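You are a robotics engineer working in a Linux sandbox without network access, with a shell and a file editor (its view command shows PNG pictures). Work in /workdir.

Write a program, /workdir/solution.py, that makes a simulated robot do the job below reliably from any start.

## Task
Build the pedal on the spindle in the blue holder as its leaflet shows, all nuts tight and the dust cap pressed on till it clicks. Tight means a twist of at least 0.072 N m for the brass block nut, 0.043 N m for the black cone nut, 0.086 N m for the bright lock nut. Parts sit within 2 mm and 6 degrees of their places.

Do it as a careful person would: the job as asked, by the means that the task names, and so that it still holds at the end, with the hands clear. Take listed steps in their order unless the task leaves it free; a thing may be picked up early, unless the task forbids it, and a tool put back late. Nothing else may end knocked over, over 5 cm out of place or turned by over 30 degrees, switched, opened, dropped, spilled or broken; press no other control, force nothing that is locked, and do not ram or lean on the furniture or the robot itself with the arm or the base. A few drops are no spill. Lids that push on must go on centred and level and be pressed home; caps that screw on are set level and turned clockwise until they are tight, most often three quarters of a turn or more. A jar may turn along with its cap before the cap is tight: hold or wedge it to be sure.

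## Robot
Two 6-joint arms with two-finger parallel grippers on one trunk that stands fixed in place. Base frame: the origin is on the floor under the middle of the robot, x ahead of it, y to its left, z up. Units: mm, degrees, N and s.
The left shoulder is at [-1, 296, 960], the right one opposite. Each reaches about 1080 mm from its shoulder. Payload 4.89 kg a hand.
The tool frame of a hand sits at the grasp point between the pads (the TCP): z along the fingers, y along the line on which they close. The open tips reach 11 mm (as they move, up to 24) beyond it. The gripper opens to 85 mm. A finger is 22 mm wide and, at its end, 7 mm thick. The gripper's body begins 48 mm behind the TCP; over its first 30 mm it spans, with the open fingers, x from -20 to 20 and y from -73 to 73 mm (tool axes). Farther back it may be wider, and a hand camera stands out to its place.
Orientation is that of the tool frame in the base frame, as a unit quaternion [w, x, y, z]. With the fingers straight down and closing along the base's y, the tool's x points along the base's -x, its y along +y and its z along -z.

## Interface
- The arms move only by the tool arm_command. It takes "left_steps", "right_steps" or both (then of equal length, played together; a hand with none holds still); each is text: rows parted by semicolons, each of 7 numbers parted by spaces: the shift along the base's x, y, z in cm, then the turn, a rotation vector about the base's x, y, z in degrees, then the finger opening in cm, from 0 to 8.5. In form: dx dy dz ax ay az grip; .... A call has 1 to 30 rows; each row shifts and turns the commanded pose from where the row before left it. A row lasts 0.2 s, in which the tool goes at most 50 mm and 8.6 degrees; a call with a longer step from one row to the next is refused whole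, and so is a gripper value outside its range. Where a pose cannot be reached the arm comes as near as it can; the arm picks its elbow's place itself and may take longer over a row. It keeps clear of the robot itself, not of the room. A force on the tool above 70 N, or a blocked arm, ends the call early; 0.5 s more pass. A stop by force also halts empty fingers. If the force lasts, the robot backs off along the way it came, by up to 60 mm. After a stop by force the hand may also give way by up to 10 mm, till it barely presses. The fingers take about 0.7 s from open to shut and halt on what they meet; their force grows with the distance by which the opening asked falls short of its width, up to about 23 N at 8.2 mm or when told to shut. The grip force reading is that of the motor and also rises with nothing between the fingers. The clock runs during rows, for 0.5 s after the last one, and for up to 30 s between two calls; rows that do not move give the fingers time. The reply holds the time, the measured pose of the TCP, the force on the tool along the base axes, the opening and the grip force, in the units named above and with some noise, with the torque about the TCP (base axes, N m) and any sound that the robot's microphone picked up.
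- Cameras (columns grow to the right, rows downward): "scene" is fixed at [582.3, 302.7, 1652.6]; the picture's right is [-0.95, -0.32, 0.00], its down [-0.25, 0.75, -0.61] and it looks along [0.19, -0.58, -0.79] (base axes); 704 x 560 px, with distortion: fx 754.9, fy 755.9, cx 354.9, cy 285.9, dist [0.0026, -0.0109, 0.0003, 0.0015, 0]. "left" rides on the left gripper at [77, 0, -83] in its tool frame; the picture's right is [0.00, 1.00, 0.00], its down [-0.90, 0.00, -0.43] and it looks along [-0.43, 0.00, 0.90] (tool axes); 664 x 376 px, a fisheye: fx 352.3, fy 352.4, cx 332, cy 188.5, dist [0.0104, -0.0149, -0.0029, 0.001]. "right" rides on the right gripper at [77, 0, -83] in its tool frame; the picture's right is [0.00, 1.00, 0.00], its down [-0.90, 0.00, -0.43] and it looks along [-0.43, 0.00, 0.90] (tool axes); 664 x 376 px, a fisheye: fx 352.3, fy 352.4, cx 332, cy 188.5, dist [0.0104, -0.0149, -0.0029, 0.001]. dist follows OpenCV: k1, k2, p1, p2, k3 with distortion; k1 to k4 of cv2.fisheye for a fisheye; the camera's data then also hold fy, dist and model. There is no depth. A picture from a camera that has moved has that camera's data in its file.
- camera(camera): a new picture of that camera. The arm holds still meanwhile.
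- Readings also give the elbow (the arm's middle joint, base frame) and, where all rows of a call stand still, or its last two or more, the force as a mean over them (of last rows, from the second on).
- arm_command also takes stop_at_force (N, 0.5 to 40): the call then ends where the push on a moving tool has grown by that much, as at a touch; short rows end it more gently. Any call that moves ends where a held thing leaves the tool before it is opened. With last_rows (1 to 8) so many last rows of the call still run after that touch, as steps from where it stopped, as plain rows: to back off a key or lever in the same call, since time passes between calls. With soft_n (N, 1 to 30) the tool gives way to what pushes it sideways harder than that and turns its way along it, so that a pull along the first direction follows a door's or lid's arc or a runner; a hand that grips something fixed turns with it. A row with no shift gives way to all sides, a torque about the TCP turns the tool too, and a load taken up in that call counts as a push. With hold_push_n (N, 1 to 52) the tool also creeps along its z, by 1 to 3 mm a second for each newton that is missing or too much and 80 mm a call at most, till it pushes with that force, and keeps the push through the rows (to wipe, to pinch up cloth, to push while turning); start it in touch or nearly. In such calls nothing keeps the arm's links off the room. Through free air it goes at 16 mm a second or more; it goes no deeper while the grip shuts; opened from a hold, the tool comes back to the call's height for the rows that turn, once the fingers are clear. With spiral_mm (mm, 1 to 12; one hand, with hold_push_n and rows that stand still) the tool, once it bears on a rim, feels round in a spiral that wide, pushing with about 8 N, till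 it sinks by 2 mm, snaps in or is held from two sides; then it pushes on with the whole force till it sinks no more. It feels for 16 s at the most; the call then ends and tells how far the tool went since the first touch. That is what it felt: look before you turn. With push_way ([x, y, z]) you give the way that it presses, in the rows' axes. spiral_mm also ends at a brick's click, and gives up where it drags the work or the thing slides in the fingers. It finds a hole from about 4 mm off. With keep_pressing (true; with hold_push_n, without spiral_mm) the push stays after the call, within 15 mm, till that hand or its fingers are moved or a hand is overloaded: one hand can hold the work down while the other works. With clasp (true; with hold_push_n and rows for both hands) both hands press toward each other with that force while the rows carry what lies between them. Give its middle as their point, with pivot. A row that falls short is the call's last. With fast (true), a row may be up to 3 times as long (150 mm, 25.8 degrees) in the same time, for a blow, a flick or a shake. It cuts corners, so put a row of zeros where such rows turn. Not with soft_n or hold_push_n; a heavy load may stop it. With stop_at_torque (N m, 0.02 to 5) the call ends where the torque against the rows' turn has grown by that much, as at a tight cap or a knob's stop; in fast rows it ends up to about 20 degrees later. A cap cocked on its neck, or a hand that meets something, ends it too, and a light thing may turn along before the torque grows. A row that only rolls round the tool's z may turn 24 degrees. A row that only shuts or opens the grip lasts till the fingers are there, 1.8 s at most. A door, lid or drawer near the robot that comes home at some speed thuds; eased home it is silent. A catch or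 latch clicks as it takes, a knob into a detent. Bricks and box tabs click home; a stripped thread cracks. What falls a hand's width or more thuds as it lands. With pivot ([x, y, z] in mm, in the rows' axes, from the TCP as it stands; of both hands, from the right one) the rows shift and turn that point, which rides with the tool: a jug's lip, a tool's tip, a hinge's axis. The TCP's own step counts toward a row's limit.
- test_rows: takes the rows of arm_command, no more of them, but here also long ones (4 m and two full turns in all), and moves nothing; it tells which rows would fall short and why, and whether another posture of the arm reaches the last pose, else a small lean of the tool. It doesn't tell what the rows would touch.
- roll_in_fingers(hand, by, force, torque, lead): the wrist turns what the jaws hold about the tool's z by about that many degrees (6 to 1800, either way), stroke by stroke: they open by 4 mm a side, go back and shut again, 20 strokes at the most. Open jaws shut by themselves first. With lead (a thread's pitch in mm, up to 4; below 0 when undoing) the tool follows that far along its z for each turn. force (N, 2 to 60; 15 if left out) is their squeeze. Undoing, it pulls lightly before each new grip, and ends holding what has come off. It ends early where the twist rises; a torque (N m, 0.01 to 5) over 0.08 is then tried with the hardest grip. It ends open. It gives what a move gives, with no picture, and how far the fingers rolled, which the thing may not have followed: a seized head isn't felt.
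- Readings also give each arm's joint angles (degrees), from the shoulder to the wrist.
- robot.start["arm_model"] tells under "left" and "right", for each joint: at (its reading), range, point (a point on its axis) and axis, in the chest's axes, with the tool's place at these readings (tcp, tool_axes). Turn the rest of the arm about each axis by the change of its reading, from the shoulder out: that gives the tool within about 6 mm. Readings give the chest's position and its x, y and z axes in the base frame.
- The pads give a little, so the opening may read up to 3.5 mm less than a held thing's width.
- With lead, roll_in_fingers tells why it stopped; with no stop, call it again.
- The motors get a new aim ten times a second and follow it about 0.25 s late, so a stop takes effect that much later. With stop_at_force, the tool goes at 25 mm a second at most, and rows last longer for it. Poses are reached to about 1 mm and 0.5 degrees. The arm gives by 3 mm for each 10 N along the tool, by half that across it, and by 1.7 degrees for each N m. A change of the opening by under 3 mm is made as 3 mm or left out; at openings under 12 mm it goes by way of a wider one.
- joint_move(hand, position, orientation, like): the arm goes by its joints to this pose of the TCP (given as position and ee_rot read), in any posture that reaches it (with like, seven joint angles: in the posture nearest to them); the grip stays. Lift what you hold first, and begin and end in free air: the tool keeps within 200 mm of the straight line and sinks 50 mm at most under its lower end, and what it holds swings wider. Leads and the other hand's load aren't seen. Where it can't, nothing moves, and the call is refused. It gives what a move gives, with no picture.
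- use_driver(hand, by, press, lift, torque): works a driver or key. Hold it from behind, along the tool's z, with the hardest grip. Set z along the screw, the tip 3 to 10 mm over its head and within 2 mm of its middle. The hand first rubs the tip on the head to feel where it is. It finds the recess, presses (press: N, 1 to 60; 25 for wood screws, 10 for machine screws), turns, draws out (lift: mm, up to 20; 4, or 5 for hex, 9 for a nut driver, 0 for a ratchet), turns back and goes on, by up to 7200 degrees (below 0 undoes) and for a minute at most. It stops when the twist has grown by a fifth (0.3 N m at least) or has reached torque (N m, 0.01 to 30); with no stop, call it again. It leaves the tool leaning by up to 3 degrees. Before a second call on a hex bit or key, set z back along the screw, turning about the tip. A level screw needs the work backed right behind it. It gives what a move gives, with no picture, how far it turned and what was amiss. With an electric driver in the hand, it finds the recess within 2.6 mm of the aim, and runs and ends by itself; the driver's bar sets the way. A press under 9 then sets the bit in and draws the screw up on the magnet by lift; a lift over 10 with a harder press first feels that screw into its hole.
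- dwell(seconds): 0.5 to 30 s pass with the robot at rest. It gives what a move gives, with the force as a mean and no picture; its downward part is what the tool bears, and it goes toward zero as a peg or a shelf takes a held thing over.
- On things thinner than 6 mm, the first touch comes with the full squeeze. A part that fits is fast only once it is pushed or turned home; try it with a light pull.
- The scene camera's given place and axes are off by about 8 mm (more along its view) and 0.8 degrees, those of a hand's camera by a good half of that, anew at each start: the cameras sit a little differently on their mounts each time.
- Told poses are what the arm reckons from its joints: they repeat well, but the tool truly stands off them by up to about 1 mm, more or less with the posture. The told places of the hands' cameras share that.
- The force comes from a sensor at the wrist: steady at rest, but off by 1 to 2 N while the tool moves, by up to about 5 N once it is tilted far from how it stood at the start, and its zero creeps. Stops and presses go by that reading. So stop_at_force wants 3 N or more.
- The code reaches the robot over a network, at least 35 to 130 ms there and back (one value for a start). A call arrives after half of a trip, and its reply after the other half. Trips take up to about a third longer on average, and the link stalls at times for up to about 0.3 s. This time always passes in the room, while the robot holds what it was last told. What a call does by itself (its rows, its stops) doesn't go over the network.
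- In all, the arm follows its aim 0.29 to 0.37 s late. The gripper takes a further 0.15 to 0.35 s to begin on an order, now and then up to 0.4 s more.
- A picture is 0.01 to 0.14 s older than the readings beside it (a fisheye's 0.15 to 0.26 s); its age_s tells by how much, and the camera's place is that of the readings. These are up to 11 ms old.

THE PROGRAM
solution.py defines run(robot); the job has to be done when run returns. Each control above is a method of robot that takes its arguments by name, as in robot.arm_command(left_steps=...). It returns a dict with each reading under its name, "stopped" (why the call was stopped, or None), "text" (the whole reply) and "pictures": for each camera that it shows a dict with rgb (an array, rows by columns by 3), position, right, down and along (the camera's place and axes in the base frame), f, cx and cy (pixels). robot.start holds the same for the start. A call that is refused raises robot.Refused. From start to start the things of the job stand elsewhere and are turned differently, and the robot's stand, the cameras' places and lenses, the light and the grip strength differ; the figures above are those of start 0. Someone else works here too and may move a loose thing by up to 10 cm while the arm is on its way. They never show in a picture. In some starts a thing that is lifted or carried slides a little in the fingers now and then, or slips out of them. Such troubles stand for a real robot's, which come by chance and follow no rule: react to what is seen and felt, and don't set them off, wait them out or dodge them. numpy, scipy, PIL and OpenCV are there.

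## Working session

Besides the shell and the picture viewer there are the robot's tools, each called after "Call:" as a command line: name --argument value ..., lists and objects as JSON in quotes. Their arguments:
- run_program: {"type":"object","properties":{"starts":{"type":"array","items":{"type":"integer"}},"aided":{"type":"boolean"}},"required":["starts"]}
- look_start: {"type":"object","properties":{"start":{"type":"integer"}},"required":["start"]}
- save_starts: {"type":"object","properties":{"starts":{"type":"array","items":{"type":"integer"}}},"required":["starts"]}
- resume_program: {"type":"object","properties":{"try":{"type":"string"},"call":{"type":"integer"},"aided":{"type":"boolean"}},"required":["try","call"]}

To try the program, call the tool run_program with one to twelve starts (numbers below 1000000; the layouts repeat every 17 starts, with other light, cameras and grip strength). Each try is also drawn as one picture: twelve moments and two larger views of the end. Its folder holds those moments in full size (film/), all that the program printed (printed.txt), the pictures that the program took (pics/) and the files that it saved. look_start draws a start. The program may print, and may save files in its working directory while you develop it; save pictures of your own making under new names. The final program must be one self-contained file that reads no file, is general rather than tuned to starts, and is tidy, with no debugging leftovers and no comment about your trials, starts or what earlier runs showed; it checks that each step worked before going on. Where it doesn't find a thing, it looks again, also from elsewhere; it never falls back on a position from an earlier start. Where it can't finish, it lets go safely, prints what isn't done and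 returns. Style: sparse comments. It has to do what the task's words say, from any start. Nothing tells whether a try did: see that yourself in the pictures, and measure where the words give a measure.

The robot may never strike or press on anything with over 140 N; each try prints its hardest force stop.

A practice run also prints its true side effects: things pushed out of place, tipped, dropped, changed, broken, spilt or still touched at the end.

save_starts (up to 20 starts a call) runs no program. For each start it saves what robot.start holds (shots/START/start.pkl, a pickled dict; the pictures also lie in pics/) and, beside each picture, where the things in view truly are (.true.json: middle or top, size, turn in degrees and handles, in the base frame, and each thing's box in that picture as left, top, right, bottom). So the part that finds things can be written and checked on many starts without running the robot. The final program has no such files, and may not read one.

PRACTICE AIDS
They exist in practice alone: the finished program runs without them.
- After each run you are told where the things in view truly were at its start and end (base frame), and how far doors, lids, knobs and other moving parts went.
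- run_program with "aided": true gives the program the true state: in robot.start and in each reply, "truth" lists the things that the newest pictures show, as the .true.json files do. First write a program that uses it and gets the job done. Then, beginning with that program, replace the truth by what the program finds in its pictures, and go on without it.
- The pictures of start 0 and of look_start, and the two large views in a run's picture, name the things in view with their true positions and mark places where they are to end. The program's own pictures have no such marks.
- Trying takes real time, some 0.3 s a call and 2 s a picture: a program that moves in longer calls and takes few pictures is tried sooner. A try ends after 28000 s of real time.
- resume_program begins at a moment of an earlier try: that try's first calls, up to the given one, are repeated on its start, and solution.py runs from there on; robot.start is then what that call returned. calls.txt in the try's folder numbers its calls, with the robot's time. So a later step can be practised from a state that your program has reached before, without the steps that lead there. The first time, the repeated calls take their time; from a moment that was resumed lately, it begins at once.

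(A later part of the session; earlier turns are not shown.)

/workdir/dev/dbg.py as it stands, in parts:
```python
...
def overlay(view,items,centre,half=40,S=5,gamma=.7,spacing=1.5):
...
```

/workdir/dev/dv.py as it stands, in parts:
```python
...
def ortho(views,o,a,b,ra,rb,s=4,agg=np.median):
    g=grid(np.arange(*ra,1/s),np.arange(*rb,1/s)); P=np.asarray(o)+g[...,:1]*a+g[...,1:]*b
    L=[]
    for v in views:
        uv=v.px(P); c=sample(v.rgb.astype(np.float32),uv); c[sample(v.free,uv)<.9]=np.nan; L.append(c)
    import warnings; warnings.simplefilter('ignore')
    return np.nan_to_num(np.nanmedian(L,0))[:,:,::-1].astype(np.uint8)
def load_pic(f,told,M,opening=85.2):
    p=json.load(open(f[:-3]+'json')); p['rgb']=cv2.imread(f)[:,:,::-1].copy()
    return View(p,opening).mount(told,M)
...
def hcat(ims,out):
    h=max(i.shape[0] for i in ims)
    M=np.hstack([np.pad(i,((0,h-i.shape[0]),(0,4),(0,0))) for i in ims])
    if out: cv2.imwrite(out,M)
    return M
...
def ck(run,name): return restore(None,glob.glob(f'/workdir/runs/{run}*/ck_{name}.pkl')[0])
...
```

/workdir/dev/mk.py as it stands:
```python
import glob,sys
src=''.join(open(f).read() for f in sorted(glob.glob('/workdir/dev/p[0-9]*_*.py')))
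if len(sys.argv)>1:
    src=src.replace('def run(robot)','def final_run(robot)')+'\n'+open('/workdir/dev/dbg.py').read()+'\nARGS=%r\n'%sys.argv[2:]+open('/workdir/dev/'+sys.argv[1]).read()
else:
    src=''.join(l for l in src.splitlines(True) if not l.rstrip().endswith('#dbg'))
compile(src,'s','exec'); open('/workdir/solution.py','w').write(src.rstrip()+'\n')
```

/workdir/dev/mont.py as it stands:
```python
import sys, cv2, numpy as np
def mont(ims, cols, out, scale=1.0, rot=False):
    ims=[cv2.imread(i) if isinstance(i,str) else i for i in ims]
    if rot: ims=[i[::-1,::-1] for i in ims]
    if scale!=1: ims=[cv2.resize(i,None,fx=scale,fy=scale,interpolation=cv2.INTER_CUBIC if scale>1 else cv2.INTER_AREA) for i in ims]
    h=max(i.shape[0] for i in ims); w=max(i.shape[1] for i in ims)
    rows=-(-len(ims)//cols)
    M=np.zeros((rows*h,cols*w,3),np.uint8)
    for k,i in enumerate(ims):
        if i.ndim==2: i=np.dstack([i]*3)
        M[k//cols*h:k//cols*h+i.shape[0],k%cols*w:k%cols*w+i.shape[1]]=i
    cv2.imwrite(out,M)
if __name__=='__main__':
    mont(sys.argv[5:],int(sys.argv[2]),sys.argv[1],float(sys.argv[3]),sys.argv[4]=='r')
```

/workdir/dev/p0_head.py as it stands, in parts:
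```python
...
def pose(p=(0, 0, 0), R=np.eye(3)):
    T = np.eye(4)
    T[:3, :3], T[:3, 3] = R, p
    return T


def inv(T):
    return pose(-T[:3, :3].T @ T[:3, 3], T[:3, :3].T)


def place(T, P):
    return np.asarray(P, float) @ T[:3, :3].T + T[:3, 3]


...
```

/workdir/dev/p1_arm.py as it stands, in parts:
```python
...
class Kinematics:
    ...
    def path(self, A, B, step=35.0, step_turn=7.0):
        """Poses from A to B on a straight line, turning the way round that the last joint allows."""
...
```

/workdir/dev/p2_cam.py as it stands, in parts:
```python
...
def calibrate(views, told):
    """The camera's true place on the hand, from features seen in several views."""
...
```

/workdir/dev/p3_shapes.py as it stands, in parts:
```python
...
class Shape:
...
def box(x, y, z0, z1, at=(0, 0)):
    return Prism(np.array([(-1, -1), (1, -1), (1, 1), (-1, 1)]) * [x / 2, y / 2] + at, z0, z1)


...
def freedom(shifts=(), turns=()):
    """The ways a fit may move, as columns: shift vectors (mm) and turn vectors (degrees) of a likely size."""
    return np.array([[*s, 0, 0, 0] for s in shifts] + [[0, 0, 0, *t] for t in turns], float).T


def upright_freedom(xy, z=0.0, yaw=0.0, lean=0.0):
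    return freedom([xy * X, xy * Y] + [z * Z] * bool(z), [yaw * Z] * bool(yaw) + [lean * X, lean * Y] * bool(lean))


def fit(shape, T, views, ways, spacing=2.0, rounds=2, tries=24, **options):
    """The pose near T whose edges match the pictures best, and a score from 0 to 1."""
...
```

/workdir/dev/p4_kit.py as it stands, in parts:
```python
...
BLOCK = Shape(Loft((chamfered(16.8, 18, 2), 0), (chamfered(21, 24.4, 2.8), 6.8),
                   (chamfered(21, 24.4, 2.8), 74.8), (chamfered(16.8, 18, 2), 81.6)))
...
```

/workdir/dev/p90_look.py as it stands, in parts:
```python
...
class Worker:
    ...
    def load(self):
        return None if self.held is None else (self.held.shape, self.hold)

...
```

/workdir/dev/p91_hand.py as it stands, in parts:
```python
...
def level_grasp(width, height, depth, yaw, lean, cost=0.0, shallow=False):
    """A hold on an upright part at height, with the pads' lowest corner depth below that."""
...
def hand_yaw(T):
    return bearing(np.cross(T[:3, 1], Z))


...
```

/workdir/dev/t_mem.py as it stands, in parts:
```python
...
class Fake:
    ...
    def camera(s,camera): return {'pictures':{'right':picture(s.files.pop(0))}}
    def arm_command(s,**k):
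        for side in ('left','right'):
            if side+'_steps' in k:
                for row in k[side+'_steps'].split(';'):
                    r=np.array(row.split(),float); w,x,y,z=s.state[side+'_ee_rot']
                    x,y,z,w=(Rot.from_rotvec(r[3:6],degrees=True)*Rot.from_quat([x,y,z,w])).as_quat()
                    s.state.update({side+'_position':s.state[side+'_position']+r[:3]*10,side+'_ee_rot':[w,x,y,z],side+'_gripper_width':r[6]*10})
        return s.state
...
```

Call:
run_program --starts '[55,63,59]' --aided true

```text
start 55: the program ran to its end; ended at 536 s after 307 calls; force stops 0; side effects: none; picture: runs/049_start55/film.png
truly, at the start (base frame, mm): dust seal middle [691.0, -578.0, 759.0], turned -81.0 degrees; ball cage middle [681.0, -514.0, 759.0], turned -81.0 degrees; ball cage middle [794.0, -429.0, 759.0], turned -81.0 degrees; pedal cup middle [753.0, -568.0, 762.0], turned -81.0 degrees; pedal cup middle [743.0, -503.0, 758.0], turned -81.0 degrees; pedal cage frame middle [747.0, -191.0, 753.0], turned -3.0 degrees; chrome barrel middle [741.0, -207.0, 792.0], turned -92.0 degrees; tread block middle [593.0, -115.0, 781.0], turned -94.0 degrees; tread block middle [872.0, -63.0, 790.0], turned 103.0 degrees; outer end plate middle [814.0, -112.0, 759.0], turned -92.0 degrees; spindle washer middle [815.0, -558.0, 758.0], turned -81.0 degrees; brass block nut middle [690.0, -78.0, 761.0], turned -92.0 degrees; brass block nut middle [688.0, -138.0, 761.0], turned -92.0 degrees; black cone nut middle [804.0, -494.0, 761.0], turned -81.0 degrees; bright lock nut middle [877.0, -537.0, 760.0], turned -81.0 degrees; black dust cap middle [844.0, -332.0, 752.0], turned -53.0 degrees
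truly, at the end (base frame, mm): dust seal middle [775.0, -315.0, 772.0], turned -76.0 degrees; ball cage middle [775.0, -315.0, 776.0], turned -60.0 degrees; ball cage middle [793.0, -429.0, 759.0], turned -81.0 degrees; pedal cup middle [776.0, -315.0, 779.0], turned -91.0 degrees; pedal cup middle [743.0, -503.0, 758.0], turned -81.0 degrees; pedal cage frame middle [776.0, -316.0, 823.0], turned -90.0 degrees; chrome barrel middle [776.0, -315.0, 820.0], turned -90.0 degrees; tread block middle [776.0, -341.0, 820.0], turned -90.0 degrees; tread block middle [776.0, -290.0, 820.0], turned 90.0 degrees; outer end plate middle [814.0, -112.0, 759.0], turned -92.0 degrees; spindle washer middle [814.0, -558.0, 758.0], turned -81.0 degrees; brass block nut middle [690.0, -78.0, 761.0], turned -92.0 degrees; brass block nut middle [688.0, -138.0, 761.0], turned -92.0 degrees; black cone nut middle [804.0, -494.0, 761.0], turned -81.0 degrees; bright lock nut middle [877.0, -537.0, 760.0], turned -81.0 degrees; black dust cap middle [844.0, -332.0, 752.0], turned -53.0 degrees
block 84 (0.1, 24.6, 'pitch', 0, 'on pad', array([0. , 0. , 5.2]), 103, 34.6, array([0., 0., 1.]))
  pre tread block [ 0.19 -0.52  0.  ] 0.57
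  width 24.0 24.6 [0.17 0.16 0.67] [ 0.62 -0.36  3.14]
  inhand [ 0.85  0.6  -0.  ] [-0.2  0. ] 0.54 [ 2.5   0.52 -2.53] [ 1.1 -0. ] 0.59
  rod 28 [ 0.15 -0.66] 0.74
  lower 38.8 end 38.6 [-0.14 -0.28] [ 1.  -0.5  0.4]
  seat tread block [ 0.73 -0.65 -0.08] -1.3 0.54
CK block1 call 273 476.3
== block2
  inspect tread block [ 592.07 -114.27  780.8 ] [-0.03 -0.06 -0.66] tilt 0.0 [0.56] 0.57
  choose tread block 84 (0.0, 24.6, 'pitch', 0, 'on pad', array([0. , 0. , 5.2]), 87, 34.6, array([0., 0., 1.]))
  pre tread block [0.   0.02 0.  ] 0.67
  width 24.0 24.6 [ 0.13 -0.05 -0.23] [ 1.02 -1.02  0.19]
  inhand [ 0.89  0.68 -0.  ] [ 0.9 -0. ] 0.54 [1.26 0.64 1.28] [-2.8  0. ] 0.54
  rod 28 [ 0.6  -0.71] 0.5
  lower 38.9 end 38.6 [-0.35  0.42] [ 0.7 -0.9  1. ]
  seat tread block [ 0.25  0.26 -0.46] 0.5 0.53
CK block2 call 307 535.4
............................................................................................................................................................................................................................................................................................................................................................................................................................................................................................................................................................................................................................................................................................................................................................................................................................................................................................................................................................................................................................................................................................................................................................................................................................................................................................................................................................................................................................................................................................................................................................
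DONE cpu 59 real 496

start 63: the program ran to its end; ended at 494 s after 300 calls; force stops 0; side effects: none; picture: runs/049_start63/film.png
truly, at the start (base frame, mm): dust seal middle [592.0, -637.0, 759.0], turned -82.0 degrees; ball cage middle [583.0, -572.0, 759.0], turned -82.0 degrees; ball cage middle [698.0, -490.0, 759.0], turned -82.0 degrees; pedal cup middle [655.0, -628.0, 762.0], turned -82.0 degrees; pedal cup middle [645.0, -563.0, 758.0], turned -82.0 degrees; pedal cage frame middle [837.0, -344.0, 790.0], turned -62.0 degrees; chrome barrel middle [696.0, -246.0, 792.0], turned -91.0 degrees; tread block middle [564.0, -412.0, 781.0], turned 18.0 degrees; tread block middle [619.0, -289.0, 781.0], turned -169.0 degrees; outer end plate middle [769.0, -151.0, 759.0], turned -91.0 degrees; spindle washer middle [716.0, -619.0, 758.0], turned -82.0 degrees; brass block nut middle [644.0, -118.0, 761.0], turned -91.0 degrees; brass block nut middle [643.0, -178.0, 761.0], turned -91.0 degrees; black cone nut middle [707.0, -555.0, 761.0], turned -82.0 degrees; bright lock nut middle [779.0, -600.0, 760.0], turned -82.0 degrees; black dust cap middle [536.0, -293.0, 752.0], turned 78.0 degrees
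truly, at the end (base frame, mm): dust seal middle [725.0, -365.0, 772.0], turned -91.0 degrees; ball cage middle [698.0, -490.0, 759.0], turned -82.0 degrees; pedal cup middle [726.0, -365.0, 779.0], turned -91.0 degrees; pedal cup middle [645.0, -563.0, 758.0], turned -82.0 degrees; pedal cage frame middle [726.0, -365.0, 823.0], turned -90.0 degrees; chrome barrel middle [725.0, -365.0, 820.0], turned -91.0 degrees; tread block middle [726.0, -340.0, 820.0], turned 91.0 degrees; tread block middle [725.0, -391.0, 820.0], turned -89.0 degrees; outer end plate middle [769.0, -151.0, 759.0], turned -91.0 degrees; spindle washer middle [716.0, -619.0, 758.0], turned -82.0 degrees; brass block nut middle [644.0, -118.0, 761.0], turned -91.0 degrees; brass block nut middle [643.0, -178.0, 761.0], turned -91.0 degrees; black cone nut middle [707.0, -555.0, 761.0], turned -82.0 degrees; bright lock nut middle [779.0, -600.0, 760.0], turned -82.0 degrees; black dust cap middle [536.0, -293.0, 752.0], turned 78.0 degrees; bearing board middle [677.0, -559.0, 750.0], turned -82.0 degrees
[ 0.45 -0.12  0.3 ]
  inhand [ 1.48  0.16 -0.  ] [ 0. -0.] 0.51 [ 3.12  0.13 -2.51] [ 1.2 -0. ] 0.55
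  rod 28 [ 0.91 -0.49] 0.72
  lower 133.2 end 38.6 [ 0.05 -0.12] [0.2 0.2 0.6]
   found 0 [0. 0.] -4.0
  lower 38.4 end 38.6 [-0.15  0.28] [-0.7 -0.3  2.8]
  seat tread block [ 0.03 -0.77  0.1 ] 0.4 0.46
CK block1 call 263 435.8
== block2
  inspect tread block [ 618.45 -287.47  780.  ] [-0.77  0.14 -0.15] tilt 0.0 [0.53] 0.52
  choose tread block 84 (0.7, 24.6, 'pitch', 0, 'on pad', array([0. , 0. , 5.2]), 11, 34.6, array([0., 0., 1.]))
  pre tread block [0.67 0.01 0.  ] 0.54
  width 23.9 24.6 [ 0.08 -0.54 -0.43] [0.34 0.02 0.3 ]
  inhand [1.76 0.46 0.  ] [1.5 0. ] 0.48 [1.44 0.48 2.23] [-2.9 -0. ] 0.49
  rod 28 [ 0.92 -0.9 ] 0.42
  inhand [-0.73  0.03 -0.  ] [-1.4  0. ] 0.54 [ 0.67  0.06 -2.1 ] [-0.6  0. ] 0.55
  rod 42 [-0.34 -0.05] 0.56
  lower 38.7 end 38.6 [-0.36 -0.01] [-0.7  0.3  3.1]
  seat tread block [-0.14 -0.45  0.23] -0.7 0.49
CK block2 call 300 494.2
............................................................................................................................................................................................................................................................................................................................................................................................................................................................................................................................................................................................................................................................................................................................................................................................................................................................................................................................................................................................................................................................................................................................................................................................................................................................................................................................................................................................................................................................................................................................................................
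DONE cpu 54 real 459

start 59: the program ran to its end; ended at 752 s after 437 calls; force stops 0; side effects: none; picture: runs/049_start59/film.png
truly, at the start (base frame, mm): dust seal middle [634.0, -627.0, 759.0], turned -77.0 degrees; ball cage middle [619.0, -563.0, 759.0], turned -77.0 degrees; ball cage middle [726.0, -472.0, 759.0], turned -77.0 degrees; pedal cup middle [695.0, -613.0, 762.0], turned -77.0 degrees; pedal cup middle [680.0, -549.0, 758.0], turned -77.0 degrees; pedal cage frame middle [679.0, -301.0, 764.0], turned -128.0 degrees; chrome barrel middle [701.0, -246.0, 792.0], turned -90.0 degrees; tread block middle [837.0, -318.0, 781.0], turned -170.0 degrees; tread block middle [936.0, -104.0, 752.0], turned -81.0 degrees; outer end plate middle [772.0, -150.0, 759.0], turned -90.0 degrees; spindle washer middle [755.0, -599.0, 758.0], turned -77.0 degrees; brass block nut middle [647.0, -119.0, 761.0], turned -90.0 degrees; brass block nut middle [646.0, -179.0, 761.0], turned -90.0 degrees; black cone nut middle [741.0, -535.0, 761.0], turned -77.0 degrees; bright lock nut middle [816.0, -575.0, 760.0], turned -77.0 degrees; black dust cap middle [770.0, -274.0, 761.0], turned -164.0 degrees
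truly, at the end (base frame, mm): dust seal middle [725.0, -365.0, 772.0], turned -74.0 degrees; ball cage middle [725.0, -365.0, 776.0], turned -71.0 degrees; ball cage middle [726.0, -472.0, 759.0], turned -77.0 degrees; pedal cup middle [725.0, -365.0, 779.0], turned -74.0 degrees; pedal cup middle [680.0, -549.0, 758.0], turned -77.0 degrees; pedal cage frame middle [725.0, -365.0, 823.0], turned 91.0 degrees; chrome barrel middle [726.0, -365.0, 820.0], turned -90.0 degrees; tread block middle [726.0, -391.0, 820.0], turned -89.0 degrees; tread block middle [725.0, -339.0, 820.0], turned 91.0 degrees; outer end plate middle [772.0, -150.0, 759.0], turned -90.0 degrees; spindle washer middle [755.0, -599.0, 758.0], turned -77.0 degrees; brass block nut middle [647.0, -119.0, 761.0], turned -90.0 degrees; brass block nut middle [646.0, -179.0, 761.0], turned -90.0 degrees; black cone nut middle [741.0, -535.0, 761.0], turned -77.0 degrees; bright lock nut middle [816.0, -575.0, 760.0], turned -77.0 degrees; black dust cap middle [770.0, -274.0, 761.0], turned -164.0 degrees
([0., 0., 1.]))
  pre tread block [-0.2   0.53  0.  ] 0.57
  width 23.5 24.6 [ 0.3   0.14 -0.73] [-0.38  0.33  0.13]
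  inhand [ 1.18  0.76 -0.  ] [-0.1  0. ] 0.46 [ 4.12  0.55 -3.63] [ 2.2 -0. ] 0.6
  rod 28 [ 0.41 -0.3 ] 0.65
  lower 129.6 end 38.6 [0.51 0.14] [-0.3  0.5  0.7]
   found 2 [0.4  0.69] -3.3
  lower 36.5 end 38.6 [-0.08  0.08] [0.  0.6 0.8]
  seat tread block [ 0.19 -1.11  0.87] -1.0 0.49
CK block1 call 403 692.9
== block2
  inspect tread block [ 836.96 -317.46  781.1 ] [-0.55 -0.16  0.  ] tilt 0.0 [0.52] 0.51
  choose tread block 84 (0.7, 24.6, 'pitch', 0, 'on pad', array([0. , 0. , 5.2]), 10, 34.6, array([0., 0., 1.]))
  pre tread block [0.25 0.14 0.  ] 0.55
  width 24.0 24.6 [-0.01 -0.37  0.57] [-0.03 -0.08  3.07]
  inhand [ 0.52  0.64 -0.  ] [-0.2  0. ] 0.41 [ 3.42  0.42 -4.36] [ 1.5 -0. ] 0.53
  rod 28 [-0.68  0.21] 0.65
  lower 36.5 end 38.6 [0.06 0.44] [-0.4  0.2  0.4]
  seat tread block [ 0.45 -0.36  0.2 ] -0.5 0.52
CK block2 call 437 751.8
............................................................................................................................................................................................................................................................................................................................................................................................................................................................................................................................................................................................................................................................................................................................................................................................................................................................................................................................................................................................................................................................................................................................................................................................................................................................................................................................................................................................................................................................................................................................................................
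DONE cpu 105 real 697
```

```bash
cd /workdir/dev; cat > x9.py <<'E'
def tr(robot,label):
    robot.camera(camera='scene'); out=robot.arm_command(right_steps='0 0 0 0 0 0 %f; 0 0 0 0 0 0 %f'%(GRIP[0],GRIP[0]))
    print(label,out['right_position'],out['right_gripper_width'],out.get('right_mean force'),out['right_moment'])
    print('   ',[(t['name'].split()[-1],*t['centre'],t['yaw'],t['tilt'],t['foot_top_z'][0]) for t in out['truth'] if t['centre'][2]>768 and t['foot_top_z'][0]>755])
GRIP=[1.56]
def run(robot):
    s=robot.start; print({k:s[k] for k in s if k.startswith('right')})
    tr(robot,'now'); robot.camera(camera='right')
E
python mk.py x9.py a
```

```text
(no output)
```

Call:
resume_program --try "047_start63" --call 255 --aided true

```text
start 63: the program ran to its end; ended at 466 s after 3 calls; force stops 0; side effects: pd block is still touched; picture: runs/050_start63/film.png
truly, at the start (base frame, mm): dust seal middle [592.0, -637.0, 759.0], turned -82.0 degrees; ball cage middle [583.0, -572.0, 759.0], turned -82.0 degrees; ball cage middle [698.0, -490.0, 759.0], turned -82.0 degrees; pedal cup middle [655.0, -628.0, 762.0], turned -82.0 degrees; pedal cup middle [645.0, -563.0, 758.0], turned -82.0 degrees; pedal cage frame middle [837.0, -344.0, 790.0], turned -62.0 degrees; chrome barrel middle [696.0, -246.0, 792.0], turned -91.0 degrees; tread block middle [564.0, -412.0, 781.0], turned 18.0 degrees; tread block middle [619.0, -289.0, 781.0], turned -169.0 degrees; outer end plate middle [769.0, -151.0, 759.0], turned -91.0 degrees; spindle washer middle [716.0, -619.0, 758.0], turned -82.0 degrees; brass block nut middle [644.0, -118.0, 761.0], turned -91.0 degrees; brass block nut middle [643.0, -178.0, 761.0], turned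 -91.0 degrees; black cone nut middle [707.0, -555.0, 761.0], turned -82.0 degrees; bright lock nut middle [779.0, -600.0, 760.0], turned -82.0 degrees; black dust cap middle [536.0, -293.0, 752.0], turned 78.0 degrees
truly, at the end (base frame, mm): dust seal middle [725.0, -365.0, 772.0], turned -77.0 degrees; ball cage middle [698.0, -490.0, 759.0], turned -82.0 degrees; pedal cup middle [725.0, -365.0, 779.0], turned -77.0 degrees; pedal cup middle [645.0, -563.0, 758.0], turned -82.0 degrees; pedal cage frame middle [725.0, -366.0, 826.0], turned -92.0 degrees; chrome barrel middle [725.0, -366.0, 820.0], turned -90.0 degrees; tread block middle [726.0, -340.0, 829.0], turned 92.0 degrees; tread block middle [619.0, -289.0, 781.0], turned -169.0 degrees; outer end plate middle [769.0, -151.0, 759.0], turned -91.0 degrees; spindle washer middle [716.0, -619.0, 758.0], turned -82.0 degrees; brass block nut middle [644.0, -118.0, 761.0], turned -91.0 degrees; brass block nut middle [643.0, -178.0, 761.0], turned -91.0 degrees; black cone nut middle [707.0, -555.0, 761.0], turned -82.0 degrees; bright lock nut middle [779.0, -600.0, 760.0], turned -82.0 degrees; black dust cap middle [536.0, -293.0, 752.0], turned 78.0 degrees; block board middle [743.0, -186.0, 754.0], turned -91.0 degrees
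{'right_position': [725.6, -338.4, 856.3], 'right_ee_rot': [0.002, 0.718, -0.697, 0.002], 'right_wrist_force': [0.3, 0.7, -1.1], 'right_moment': [0.05, 0.06, 0.0], 'right_gripper_width': 23.9, 'right_grasp_force': 24.1, 'right_joint angles': [-4.4, 33.0, 0.0, 90.9, 123.9, 90.3, -96.1], 'right_elbow': [291.1, -431.1, 1317.0], "right joints allow a turn about the tool's z of": [270.0, -80.0]}
now [725.7, -338.4, 856.8] 23.9 [-0.2, 2.21, -1.44] [0.18, 0.09, -0.01]
    [('seal', 725.0, -365.0, 772.0, -77.0, 0, 770.0), ('cup', 725.0, -365.0, 779.0, -77.0, 0, 774.0), ('frame', 725.0, -366.0, 826.0, -91.0, 0, 776.0), ('barrel', 725.0, -366.0, 820.0, -90.0, 0, 779.0), ('block', 726.0, -340.0, 829.0, 92.0, 0, 788.0)]
```

Call:
resume_program --try "047_start55" --call 268 --aided true

```text
start 55: the program ran to its end; ended at 486 s after 3 calls; force stops 0; side effects: pd block is still touched; picture: runs/051_start55/film.png
truly, at the start (base frame, mm): dust seal middle [691.0, -578.0, 759.0], turned -81.0 degrees; ball cage middle [681.0, -514.0, 759.0], turned -81.0 degrees; ball cage middle [794.0, -429.0, 759.0], turned -81.0 degrees; pedal cup middle [753.0, -568.0, 762.0], turned -81.0 degrees; pedal cup middle [743.0, -503.0, 758.0], turned -81.0 degrees; pedal cage frame middle [747.0, -191.0, 753.0], turned -3.0 degrees; chrome barrel middle [741.0, -207.0, 792.0], turned -92.0 degrees; tread block middle [593.0, -115.0, 781.0], turned -94.0 degrees; tread block middle [872.0, -63.0, 790.0], turned 103.0 degrees; outer end plate middle [814.0, -112.0, 759.0], turned -92.0 degrees; spindle washer middle [815.0, -558.0, 758.0], turned -81.0 degrees; brass block nut middle [690.0, -78.0, 761.0], turned -92.0 degrees; brass block nut middle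 [688.0, -138.0, 761.0], turned -92.0 degrees; black cone nut middle [804.0, -494.0, 761.0], turned -81.0 degrees; bright lock nut middle [877.0, -537.0, 760.0], turned -81.0 degrees; black dust cap middle [844.0, -332.0, 752.0], turned -53.0 degrees
truly, at the end (base frame, mm): dust seal middle [775.0, -315.0, 772.0], turned -77.0 degrees; ball cage middle [775.0, -315.0, 776.0], turned -53.0 degrees; ball cage middle [794.0, -429.0, 759.0], turned -81.0 degrees; pedal cup middle [775.0, -315.0, 779.0], turned -77.0 degrees; pedal cup middle [743.0, -503.0, 758.0], turned -81.0 degrees; pedal cage frame middle [776.0, -317.0, 828.0], turned -87.0 degrees; chrome barrel middle [775.0, -316.0, 820.0], turned -90.0 degrees; tread block middle [593.0, -115.0, 781.0], turned -94.0 degrees; tread block middle [775.0, -290.0, 823.0], turned 93.0 degrees; outer end plate middle [814.0, -112.0, 759.0], turned -92.0 degrees; spindle washer middle [815.0, -558.0, 758.0], turned -81.0 degrees; brass block nut middle [690.0, -78.0, 761.0], turned -92.0 degrees; brass block nut middle [688.0, -138.0, 761.0], turned -92.0 degrees; black cone nut middle [804.0, -494.0, 761.0], turned -81.0 degrees; bright lock nut middle [877.0, -537.0, 760.0], turned -81.0 degrees; black dust cap middle [844.0, -332.0, 752.0], turned -53.0 degrees
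{'right_position': [773.9, -289.5, 851.6], 'right_ee_rot': [0.004, 0.726, -0.688, 0.009], 'right_wrist_force': [0.6, -0.6, 0.8], 'right_moment': [0.1, 0.11, 0.04], 'right_gripper_width': 24.0, 'right_grasp_force': 32.2, 'right_joint angles': [0.1, 39.7, 0.0, 79.9, 120.1, 91.1, -93.0], 'right_elbow': [332.2, -412.1, 1287.0], "right joints allow a turn about the tool's z of": [260.0, -80.0]}
now [773.9, -289.4, 851.6] 24.0 [0.61, -0.65, 0.56] [0.14, 0.05, 0.04]
    [('seal', 775.0, -315.0, 772.0, -77.0, 0, 770.0), ('cage', 775.0, -315.0, 776.0, -53.0, 0, 774.0), ('cup', 775.0, -315.0, 779.0, -77.0, 0, 774.0), ('frame', 776.0, -317.0, 828.0, -87.0, 1, 777.0), ('barrel', 775.0, -316.0, 820.0, -90.0, 0, 780.0), ('block', 775.0, -290.0, 823.0, 93.0, 1, 782.0)]
```

```bash
cd /workdir/runs; for d in 029_* 037_* 043_* 045_* 049_*; do echo -n "$d: "; awk '/^== block/{f=1;printf " ["} /^== plate/{f=0} f&&/lower/{printf " %s",$2} f&&/found/{printf "(f%s)",$2} f&&/Trying/{printf " RETRY"}' $d/printed.txt; echo; done; echo; for d in 043_* 045_* 049_*; do echo -n "$d: "; awk '/^== (frame|barrel|plate|nut|cup2)/{f=1;printf " [%s",$2} /^== (block|cage2)/{f=0} f&&/lower/{printf " %s",$2} f&&/found/{printf "(f%s)",$2} f&&/Trying/{printf " RETRY"}' $d/printed.txt; echo; done
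```

```text
029_start17:  [ 39.4 [ 38.6
029_start18:  [ 133.8(f2) 39.0 [ 38.6
029_start20:  [ 133.0(f1) 38.5 [ 132.2(f0) 38.7
029_start22:  [ 38.1 [ 37.4
029_start25:  [ 39.0 [ 39.1
029_start30:  [ RETRY 133.6(f7) 39.1 [ 129.2(f2) 36.8
037_start23:  [ 39.5 [ 39.0
037_start24:  [ 39.3 [ 39.0
037_start26:  [ 38.5 [ 38.7
037_start27:  [ 39.1 [ RETRY 38.3
037_start28:  [ 38.8 [ 129.5(f9) 37.2
037_start29:  [ 42.1 RETRY 110.9(f0) 107.1(f1) 102.9(f2) 41.8 RETRY 39.1 [ 38.8
037_start31:  [ 38.6 [ 39.0
037_start33:  [ 132.7(f2) 39.1 [ 39.1
043_start35:  [ 133.4(f2) 38.8 [ 36.9
043_start36:  [ RETRY 38.9 [ 38.8
043_start38:  [ 126.7 RETRY 126.5(f9) 36.6 [ 38.6
043_start39:  [ 38.3 [ 38.8
043_start42:  [ 38.9 [ 38.5
043_start47:  [ 38.6 [ 132.3(f0) 38.6
043_start48:  [ 133.5(f2) 38.9 [ 39.1
043_start49:  [ 133.4(f3) 114.8(f2) 41.3(f1) 39.0 [ 132.7(f2) 38.8
043_start50: 
043_start51:  [ 39.0 [ 130.7(f2) 37.6
045_start47:  [ RETRY 131.4(f20) 36.8 [ 133.6(f0) 38.7
045_start48:  [ 133.3(f3) 38.7 [ 39.1
045_start49:  [ 39.0 [ 38.6
045_start50:  [ 39.0 [ 38.6
049_start55:  [ 38.8 [ 38.9
049_start59:  [ 129.6(f2) 36.5 [ 36.5
049_start63:  [ 133.2(f0) 38.4 [ 38.7

043_start35:  [frame 36.9(f0) 33.4 [barrel 39.6 [plate 120.4 [nut1 129.2 [nut2 129.5 [cup2 117.5
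043_start36:  [frame 37.2(f4) 33.4 [barrel 39.4 [plate 120.5 [nut1 129.2 [nut2 129.1 [cup2 119.0
043_start38:  [frame 37.9(f2) 33.9 [barrel 39.6 [plate 120.6 [nut1 129.0 [nut2 129.0 [cup2 117.4
043_start39:  [frame 37.3(f4) 34.0 [barrel 39.7 [plate 120.3 [nut1 128.9 [nut2 128.9 [cup2 117.4
043_start42:  [frame 33.6 [barrel 39.6 [plate 120.2 [nut1 129.0 [nut2 129.3 [cup2 117.7
043_start47:  [frame 37.2(f0) 33.6 [barrel 39.3 [plate 120.2 [nut1 129.0 [nut2 129.0 [cup2 119.6
043_start48:  [frame 37.5(f0) 34.1 [barrel 39.5 [plate 120.5 [nut1 129.3 [nut2 128.9 [cup2 118.1
043_start49:  [frame 37.2(f0) 33.9 [barrel 39.6 [plate 120.7 [nut1 129.1 [nut2 133.0(f3) 130.0 [cup2 117.2
043_start50:  [frame RETRY(fat)
043_start51:  [frame 33.3 [barrel 39.6 [plate 121.1 [nut1 129.3 [nut2 133.0(f1) 130.0 [cup2 117.8
045_start47:  [frame 42.3(f1) 37.8 RETRY 41.9(f1) 37.6 RETRY 37.4(f0) 34.5 [barrel 39.6 [plate 120.0 [nut1 129.4 [nut2 129.2 [cup2 118.3
045_start48:  [frame 33.3 [barrel 39.4 [plate 119.8 [nut1 129.3 [nut2 129.2 [cup2 117.7
045_start49:  [frame 33.6 [barrel 39.9 [plate 120.7 [nut1 129.2 [nut2 129.2 [cup2 117.6
045_start50:  [frame 33.5 [barrel 39.4 [plate 120.0 [nut1 129.0 [nut2 129.0 [cup2 117.1
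049_start55:  [frame 33.6 [barrel 39.5
049_start59:  [frame 33.8 [barrel 39.5
049_start63:  [frame 34.0 [barrel 39.6
```

```bash
cd /workdir/dev; ls ../runs/045_start47 | head -30 | tr '\n' ' '; ls ../runs/045_start47/pics | wc -l; ls ../runs/043_start47/pics | wc -l; ls ../runs/049_start59/pics | grep png | tail -14 | tr '\n' ' '; ls ../runs/049_start63/pics | grep png | tail -14 | tr '\n' ' ';  ls ../runs/049_start55/pics | grep png | tail -14 | tr '\n' ' '; sed -n 30,80p dv.py; python - <<'E'
import json
for t in json.load(open('/workdir/shots/55/pics/000_scene.true.json'))['things']:
    if 'block' in t['name']: print(t)
E
```

```text
calls.txt ck_plate.n ck_plate.pkl ck_washer.n ck_washer.pkl film film.png log.txt ov_001.png ov_002.png ov_003.png ov_004.png ov_005.png ov_006.png ov_007.png ov_008.png ov_009.png ov_010.png ov_011.png ov_012.png ov_013.png ov_014.png ov_015.png ov_016.png ov_017.png ov_018.png ov_019.png ov_020.png ov_021.png ov_022.png 492
0
387_right.png 398_right.png 409_right.png 412_right.png 417_right.png 427_right.png 446_right.png 449_right.png 452_right.png 455_right.png 459_right.png 470_right.png 481_right.png 484_right.png 262_right.png 266_right.png 269_right.png 273_right.png 284_right.png 299_right.png 302_right.png 305_right.png 308_right.png 313_right.png 323_right.png 326_right.png 338_right.png 341_right.png 274_right.png 277_right.png 280_right.png 284_right.png 288_right.png 299_right.png 310_right.png 314_right.png 317_right.png 320_right.png 324_right.png 335_right.png 347_right.png 350_right.png         pickle.dump((mk(x),mm),open(fn,'wb'))
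    M=pickle.load(open(fn,'rb'))[0]
    for v in V: v.mount(told,M)
    cast=colour_cast(V[:3],740)
    for v in V: v.colour-=cast
    return V,told,M
def ortho(views,o,a,b,ra,rb,s=4,agg=np.median):
    g=grid(np.arange(*ra,1/s),np.arange(*rb,1/s)); P=np.asarray(o)+g[...,:1]*a+g[...,1:]*b
    L=[]
    for v in views:
        uv=v.px(P); c=sample(v.rgb.astype(np.float32),uv); c[sample(v.free,uv)<.9]=np.nan; L.append(c)
    import warnings; warnings.simplefilter('ignore')
    return np.nan_to_num(np.nanmedian(L,0))[:,:,::-1].astype(np.uint8)
def load_pic(f,told,M,opening=85.2):
    p=json.load(open(f[:-3]+'json')); p['rgb']=cv2.imread(f)[:,:,::-1].copy()
    return View(p,opening).mount(told,M)
def lab(im,ra,rb,s,step=5,g=.7):
    im=(255*(im/255.)**g).astype(np.uint8).copy()
    for a in np.arange(np.ceil(ra[0]/step)*step,ra[1],step):
        cv2.putText(im,'%g'%a,(0,int((a-ra[0])*s)+4),0,.4,(0,0,255))
        for b in np.arange(np.ceil(rb[0]/step)*step,rb[1],step): cv2.circle(im,(int((b-rb[0])*s),int((a-ra[0])*s)),1,(0,255,255),-1)
    for b in np.arange(np.ceil(rb[0]/step)*step,rb[1],step): cv2.putText(im,'%g'%b,(int((b-rb[0])*s)-6,12),0,.4,(0,0,255))
    return im
def side(v,o,ra,rb,s=8,step=5):
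    d=unit((np.asarray(o)-v.eye)*[1,1,0])
    return lab(ortho([v],o,-Z,np.cross(d,Z),ra,rb,s),ra,rb,s,step)
def top(vs,o,yaw,ra,rb,s=8,step=5):
    return lab(ortho(vs,o,rz(yaw)@-X,rz(yaw)@-Y,ra,rb,s),ra,rb,s,step)
def hcat(ims,out):
    h=max(i.shape[0] for i in ims)
    M=np.hstack([np.pad(i,((0,h-i.shape[0]),(0,4),(0,0))) for i in ims])
    if out: cv2.imwrite(out,M)
    return M
GOOD=(0,1,2,4,5,7,8,9,10,11,14,15,16)
def known_of(s):
    site,B=pickle.load(open(f'/workdir/dev/cache/site{s}.pkl','rb'))
    K=[(HOLDER,site@pose(R=rz(90)))]
    for (st,parts),T in zip(BOARDS,B): K+=[(BOARD,T),(st,T)]+[(sh,T@at) for _,sh,at in parts]
    return site,K
def ck(run,name): return restore(None,glob.glob(f'/workdir/runs/{run}*/ck_{name}.pkl')[0])
def pic(run,n,w,opening=None):
    d=glob.glob(f'/workdir/runs/{run}*')[0]
    if opening is None:
        opening=[float(l.split(' w ')[1].split()[0]) for l in open(d+'/log.txt') if int(l.split()[0])<n][-1]
    v=load_pic(f'{d}/pics/{n:03d}_right.png',w.told_mount,w.mount,opening); v.colour-=w.cast; return v
def picnums(run): return sorted(int(os.path.basename(f).split('_')[0]) for f in glob.glob(f'/workdir/runs/{run}*/pics/*_right.png'))
def cams(run):
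    d=glob.glob(f'/workdir/runs/{run}*')[0]
    calls=[int(l.split()[0]) for l in open(d+'/calls.txt') if l.split()[-1]=='camera']
    return dict(zip(calls,picnums(run)[1:]))
def cpic(run,call,w):
{'name': 'tread block', 'centre': [593.0, -115.0, 781.0], 'size': [22.0, 25.0, 82.0], 'yaw': -94.0, 'tilt': 0, 'foot_top_z': [740.0, 822.0], 'box': [182, 357, 209, 379]}
{'name': 'tread block', 'centre': [872.0, -63.0, 790.0], 'size': [22.0, 25.0, 82.0], 'yaw': 103.0, 'tilt': 0, 'foot_top_z': [749.0, 831.0], 'box': [169, 166, 195, 197]}
{'name': 'brass block nut', 'centre': [690.0, -78.0, 761.0], 'size': [13.0, 11.0, 8.0], 'yaw': -92.0, 'tilt': 0, 'foot_top_z': [757.0, 765.0], 'box': [178, 300, 187, 308]}
{'name': 'brass block nut', 'centre': [688.0, -138.0, 761.0], 'size': [13.0, 11.0, 8.0], 'yaw': -92.0, 'tilt': 0, 'foot_top_z': [757.0, 765.0], 'box': [217, 303, 226, 311]}ls: cannot access '../runs/043_start47/pics': No such file or directory
```

```bash
cd /workdir/dev; sed -i 's/for v in V: v.colour-=cast/for v in V: v.cast=cast/; s/v.colour-=w.cast; return v/v.cast=w.cast; return v/' dv.py; cat > t_blk.py <<'E'
from dv import *
w=ck('049_start55','survey'); told=w.told_mount
def files(run): return sorted(glob.glob(f'/workdir/runs/{run}/pics/*_right.png'),key=lambda f:int(os.path.basename(f).split('_')[0]))[1:]
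def mount_of(run):
    fn=f'cache/mount_{run}.pkl'
    if not os.path.exists(fn): pickle.dump(calibrate([load_pic(f,told,told) for f in files(run)[:24]],told),open(fn,'wb'))
    return pickle.load(open(fn,'rb'))
def inhand(run):
    out=[]
    for f in files(run)[24:]:
        p=json.load(open(f[:-3]+'json')); T=pose(p['position'],np.array([p['right'],p['down'],p['along']]).T)@inv(told)
        if T[2,2]<-.998 and 961<T[2,3]<970: out.append((f,T))
    return out
if __name__=='__main__':
    ims=[]
    for d in sorted(glob.glob('/workdir/runs/04[579]_*')):
        run=os.path.basename(d); L=inhand(run)
        if not L: continue
        M=mount_of(run); print(run,(M-told)[:3,3],[(os.path.basename(f)[:4],int(T[2,3]),int(hand_yaw(T))) for f,T in L][:6])
        if run[:3]=='049':
          for f,T in L:
            v=load_pic(f,told,M,24); P=v.tool@inv(level_grasp(24.6,58,12,0,0).G)
            ims.append(overlay(v,[(BLOCK,P)],place(P,BLOCK.middle+12*Z),95,3.4,.45,3)[:,130:-130])
    mont(ims[:6],3,'/tmp/a.png')
E
python t_blk.py
```

```text
045_start47 [ 6.07 -1.11 -1.02] [('374_', 965, 0), ('377_', 965, 0), ('389_', 966, 89), ('392_', 966, 90), ('395_', 966, -89), ('399_', 966, -90)]
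045_start48 [ 0.16 -4.05 -2.14] [('352_', 966, 91), ('399_', 965, 90)]
045_start49 [-0.66 -2.42 -0.75] [('364_', 966, 91), ('402_', 966, 90)]
045_start50 [-1.98 -1.7  14.27] [('352_', 964, 89), ('390_', 964, 89)]
047_start52 [-0.78  3.38 -3.77] [('323_', 965, 90)]
047_start54 [0.16 4.07 1.8 ] [('288_', 965, 90), ('291_', 965, 89), ('328_', 965, 90)]
047_start55 [-1.36  0.92  2.86] [('291_', 965, 90), ('517_', 965, 90), ('521_', 964, 90), ('612_', 966, 90), ('817_', 966, 90), ('820_', 966, 90)]
047_start56 [-3.46  2.96  3.46] [('351_', 966, 89), ('355_', 966, 89), ('397_', 967, 90)]
047_start57 [-6.48 -1.11  4.32] [('292_', 964, 90), ('382_', 961, 89), ('455_', 965, 90)]
047_start59 [ 6.81 -1.02 -2.12] [('348_', 966, 89), ('384_', 966, 89), ('430_', 969, 89)]
047_start63 [ 5.84 -2.18 -3.95] [('281_', 965, 92)]
047_start66 [ 1.92 -1.69  7.92] [('359_', 965, 91), ('395_', 966, 90)]
047_start67 [ 1.53  0.83 -0.96] [('257_', 966, 0), ('323_', 965, 90), ('359_', 964, 90)]
047_start68 [-3.5   0.78  4.74] [('314_', 965, 90), ('317_', 965, 90), ('380_', 967, 90)]
049_start55 [-1.03  1.06  3.53] [('299_', 965, 89), ('335_', 966, 90)]
049_start59 [ 7.07 -1.03 -0.99] [('143_', 961, 0), ('427_', 965, 91), ('470_', 965, 91)]
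049_start63 [ 5.79 -2.09 -4.58] [('284_', 964, 91), ('323_', 965, 90), ('326_', 964, 91)]
```

View /tmp/a.png

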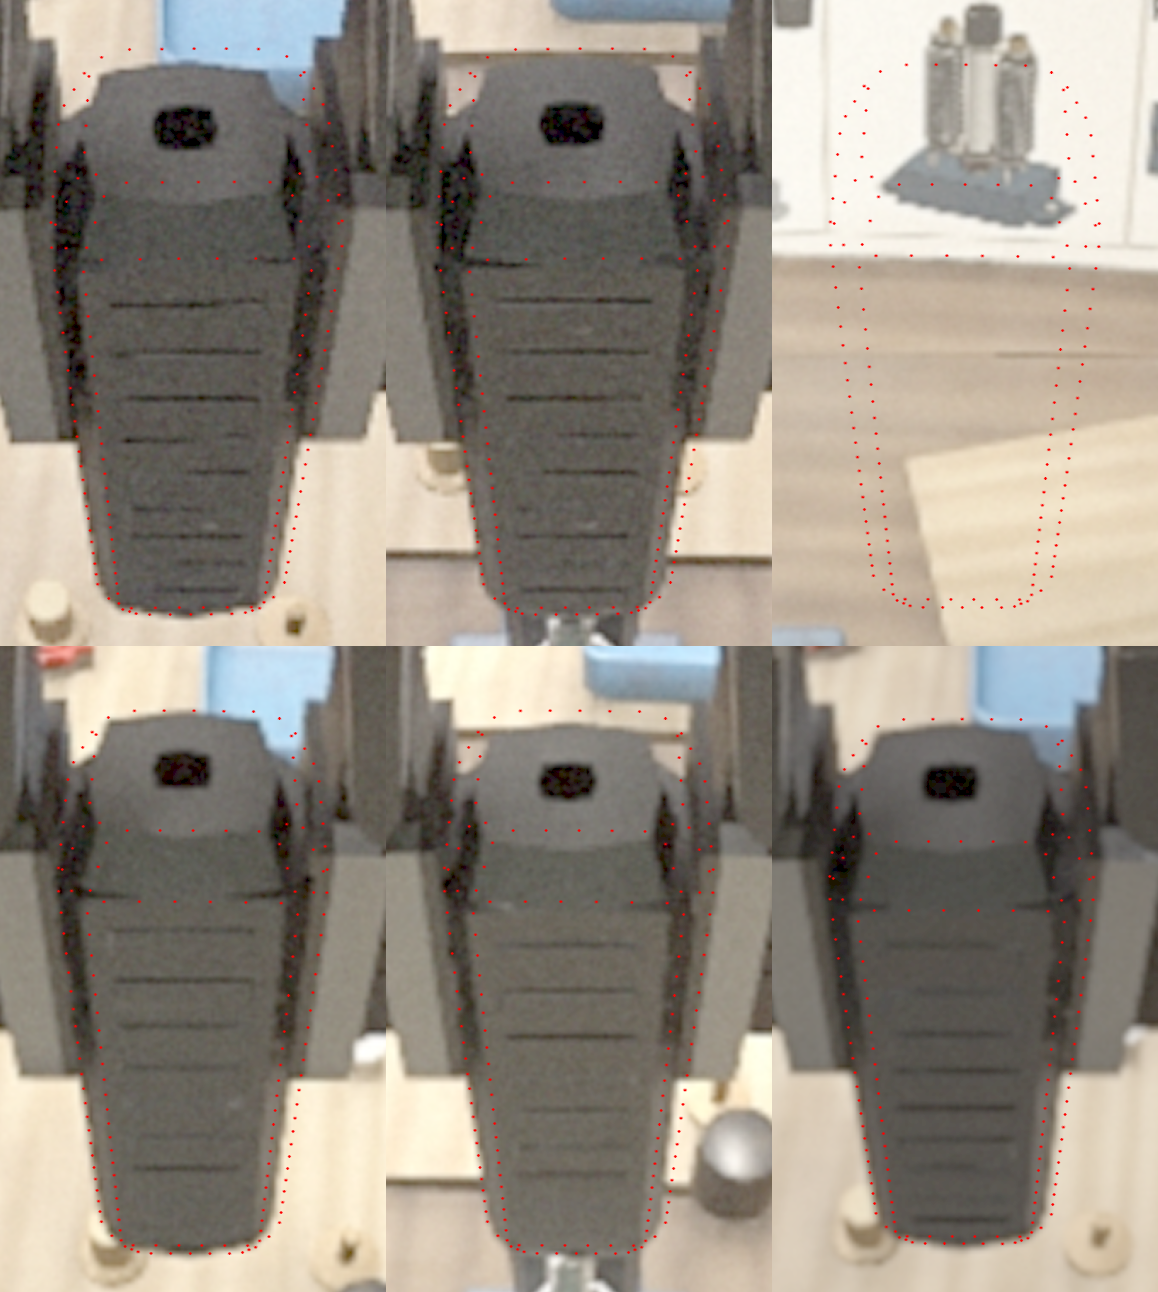

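```bash
cd /workdir/dev; cat > t_blk2.py <<'E'
from t_blk import *
G=level_grasp(24.6,58,12,0,0).G
BORE=Shape(box(6.4,6.4,81.5,81.6))
def data():
    out=[]
    for d in sorted(glob.glob('/workdir/runs/04[579]_*')):
        run=os.path.basename(d)
        if run in('047_start55','045_start47'): continue
        for f,T in inhand(run):
            if abs(hand_yaw(T)-90)>10: continue
            v=load_pic(f,told,mount_of(run),24); out.append((run,f,v,v.tool@inv(G)))
    return out
if __name__=='__main__':
    ims=[]
    for run,f,v,P in data():
        side=v.tool[:3,1]; ahead=np.cross(side,Z); A=np.array([ahead,side]).T
        Q,s=fit(BORE,P,[v],upright_freedom(1.5),.5)
        R,s2=fit(BLOCK,P,[v],freedom([.6*side,1.2*ahead],[1.2*side]),2.2)
        print(run,os.path.basename(f)[:4],'bore',(place(Q,[0,0,81.6])-place(P,[0,0,81.6]))@A,round(s,2),'old top',(place(R,[0,0,81.6])-place(P,[0,0,81.6]))@A,'bottom',(R-P)[:3,3]@A,round(s2,2))
        if s>.6: ims.append([ortho([v],place(Q,[0,0,81.6]),-ahead,side,(-16,20),(-16,16),12),ortho([v],place(Q,[0,0,0])-10.5*ahead,-Z,side,(-30,6),(-16,16),12),ortho([v],place(Q,[0,0,0])-10.5*ahead,-Z,side,(-90,-54),(-16,16),12)])
    m=np.median(ims,0).astype(np.uint8)
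    hcat([lab(m[0],(-16,20),(-16,16),12,4,.45),lab(m[1],(-30,6),(-16,16),12,4,.45),lab(m[2],(-90,-54),(-16,16),12,4,.45)],'/tmp/a.png')
E
python t_blk2.py
```

```text
045_start48 352_ bore [ 4.67 -0.18] 0.39 old top [3.11 0.66] bottom [0.22 0.66] 0.49
045_start48 399_ bore [-0.3  -0.38] 0.35 old top [2.25 0.74] bottom [1.13 0.74] 0.44
045_start49 364_ bore [-0.86 -0.22] 0.36 old top [2.51 1.05] bottom [0.64 1.05] 0.47
045_start49 402_ bore [0.23 0.25] 0.34 old top [1.2  0.84] bottom [1.81 0.84] 0.53
045_start50 352_ bore [0.79 0.1 ] 0.37 old top [0.6 0.9] bottom [0.65 0.9 ] 0.57
045_start50 390_ bore [0.54 1.79] 0.32 old top [0.91 0.71] bottom [0.97 0.71] 0.52
047_start52 323_ bore [ 0.92 -0.14] 0.36 old top [1.84 0.64] bottom [1.68 0.64] 0.52
047_start54 288_ bore [0.85 0.23] 0.35 old top [1.74 0.62] bottom [2.06 0.62] 0.51
047_start54 291_ bore [0.88 0.18] 0.33 old top [3.32 0.65] bottom [1.81 0.65] 0.5
047_start54 328_ bore [-0.    1.95] 0.35 old top [1.2  0.89] bottom [1.16 0.89] 0.42
047_start56 351_ bore [4.54 1.6 ] 0.29 old top [1.31 0.68] bottom [-0.17  0.68] 0.54
047_start56 355_ bore [-1.9   0.11] 0.38 old top [1.99 0.69] bottom [-0.37  0.69] 0.5
047_start56 397_ bore [ 3.56 -0.34] 0.41 old top [0.7 0.7] bottom [-0.76  0.7 ] 0.48
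047_start57 292_ bore [0.14 0.17] 0.35 old top [1.05 0.81] bottom [0.98 0.81] 0.52
047_start57 382_ bore [0.15 0.22] 0.23 old top [-0.48 -0.73] bottom [-1.77 -0.73] 0.16
047_start57 455_ bore [0.25 0.  ] 0.34 old top [0.59 0.78] bottom [3.23 0.78] 0.53
047_start59 348_ bore [-0.43  1.57] 0.35 old top [0.58 1.04] bottom [1.37 1.04] 0.44
047_start59 384_ bore [ 4.75 -3.24] 0.35 old top [-0.39  0.73] bottom [0.46 0.73] 0.43
047_start59 430_ bore [-1.02  1.54] 0.36 old top [0.05 0.84] bottom [0.59 0.84] 0.48
047_start63 281_ bore [3.89 0.31] 0.4 old top [1.87 0.67] bottom [-0.08  0.67] 0.47
047_start66 359_ bore [0.35 1.76] 0.34 old top [0.2  0.61] bottom [0.25 0.61] 0.49
047_start66 395_ bore [-0.87  1.17] 0.34 old top [0.1  0.92] bottom [0.54 0.92] 0.52
047_start67 323_ bore [-3.62  0.44] 0.39 old top [2.16 0.33] bottom [1.33 0.33] 0.56
047_start67 359_ bore [-2.55  0.53] 0.38 old top [3.22 0.36] bottom [1.99 0.36] 0.6
047_start68 314_ bore [-0.93 -0.  ] 0.33 old top [0.01 0.68] bottom [0.31 0.68] 0.43
047_start68 317_ bore [-0.92  0.05] 0.32 old top [2.25 0.57] bottom [0.26 0.57] 0.42
047_start68 380_ bore [ 5.05 -0.04] 0.33 old top [0.   0.87] bottom [0.07 0.87] 0.41
049_start55 299_ bore [ 3.46 -0.23] 0.33 old top [3.62 0.61] bottom [0.05 0.61] 0.49
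049_start55 335_ bore [ 4.82 -3.54] 0.4 old top [0.01 0.77] bottom [0.37 0.77] 0.47
049_start59 427_ bore [ 4.64 -3.33] 0.35 old top [0.05 1.02] bottom [0.28 1.02] 0.44
049_start59 470_ bore [3.55 0.21] 0.38 old top [-1.9   1.15] bottom [-0.54  1.15] 0.4
049_start63 284_ bore [4.73 0.7 ] 0.42 old top [-0.55  0.71] bottom [0.13 0.71] 0.46
049_start63 323_ bore [-0.28 -0.29] 0.36 old top [1.98 0.93] bottom [0.49 0.93] 0.48
049_start63 326_ bore [-0.28 -0.27] 0.35 old top [0.47 0.96] bottom [0.69 0.96] 0.54
numpy/_core/fromnumeric.py:3860: RuntimeWarning: Mean of empty slice.
  return _methods._mean(a, axis=axis, dtype=dtype,
numpy/_core/_methods.py:144: RuntimeWarning: invalid value encountered in scalar divide
  ret = ret.dtype.type(ret / rcount)
/workdir/dev/t_blk2.py:21: RuntimeWarning: invalid value encountered in cast
  m=np.median(ims,0).astype(np.uint8)
Traceback (most recent call last):
  File "/workdir/dev/t_blk2.py", line 22, in <module>
    hcat([lab(m[0],(-16,20),(-16,16),12,4,.45),lab(m[1],(-30,6),(-16,16),12,4,.45),lab(m[2],(-90,-54),(-16,16),12,4,.45)],'/tmp/a.png')
              ~^^^
IndexError: invalid index to scalar variable.
```

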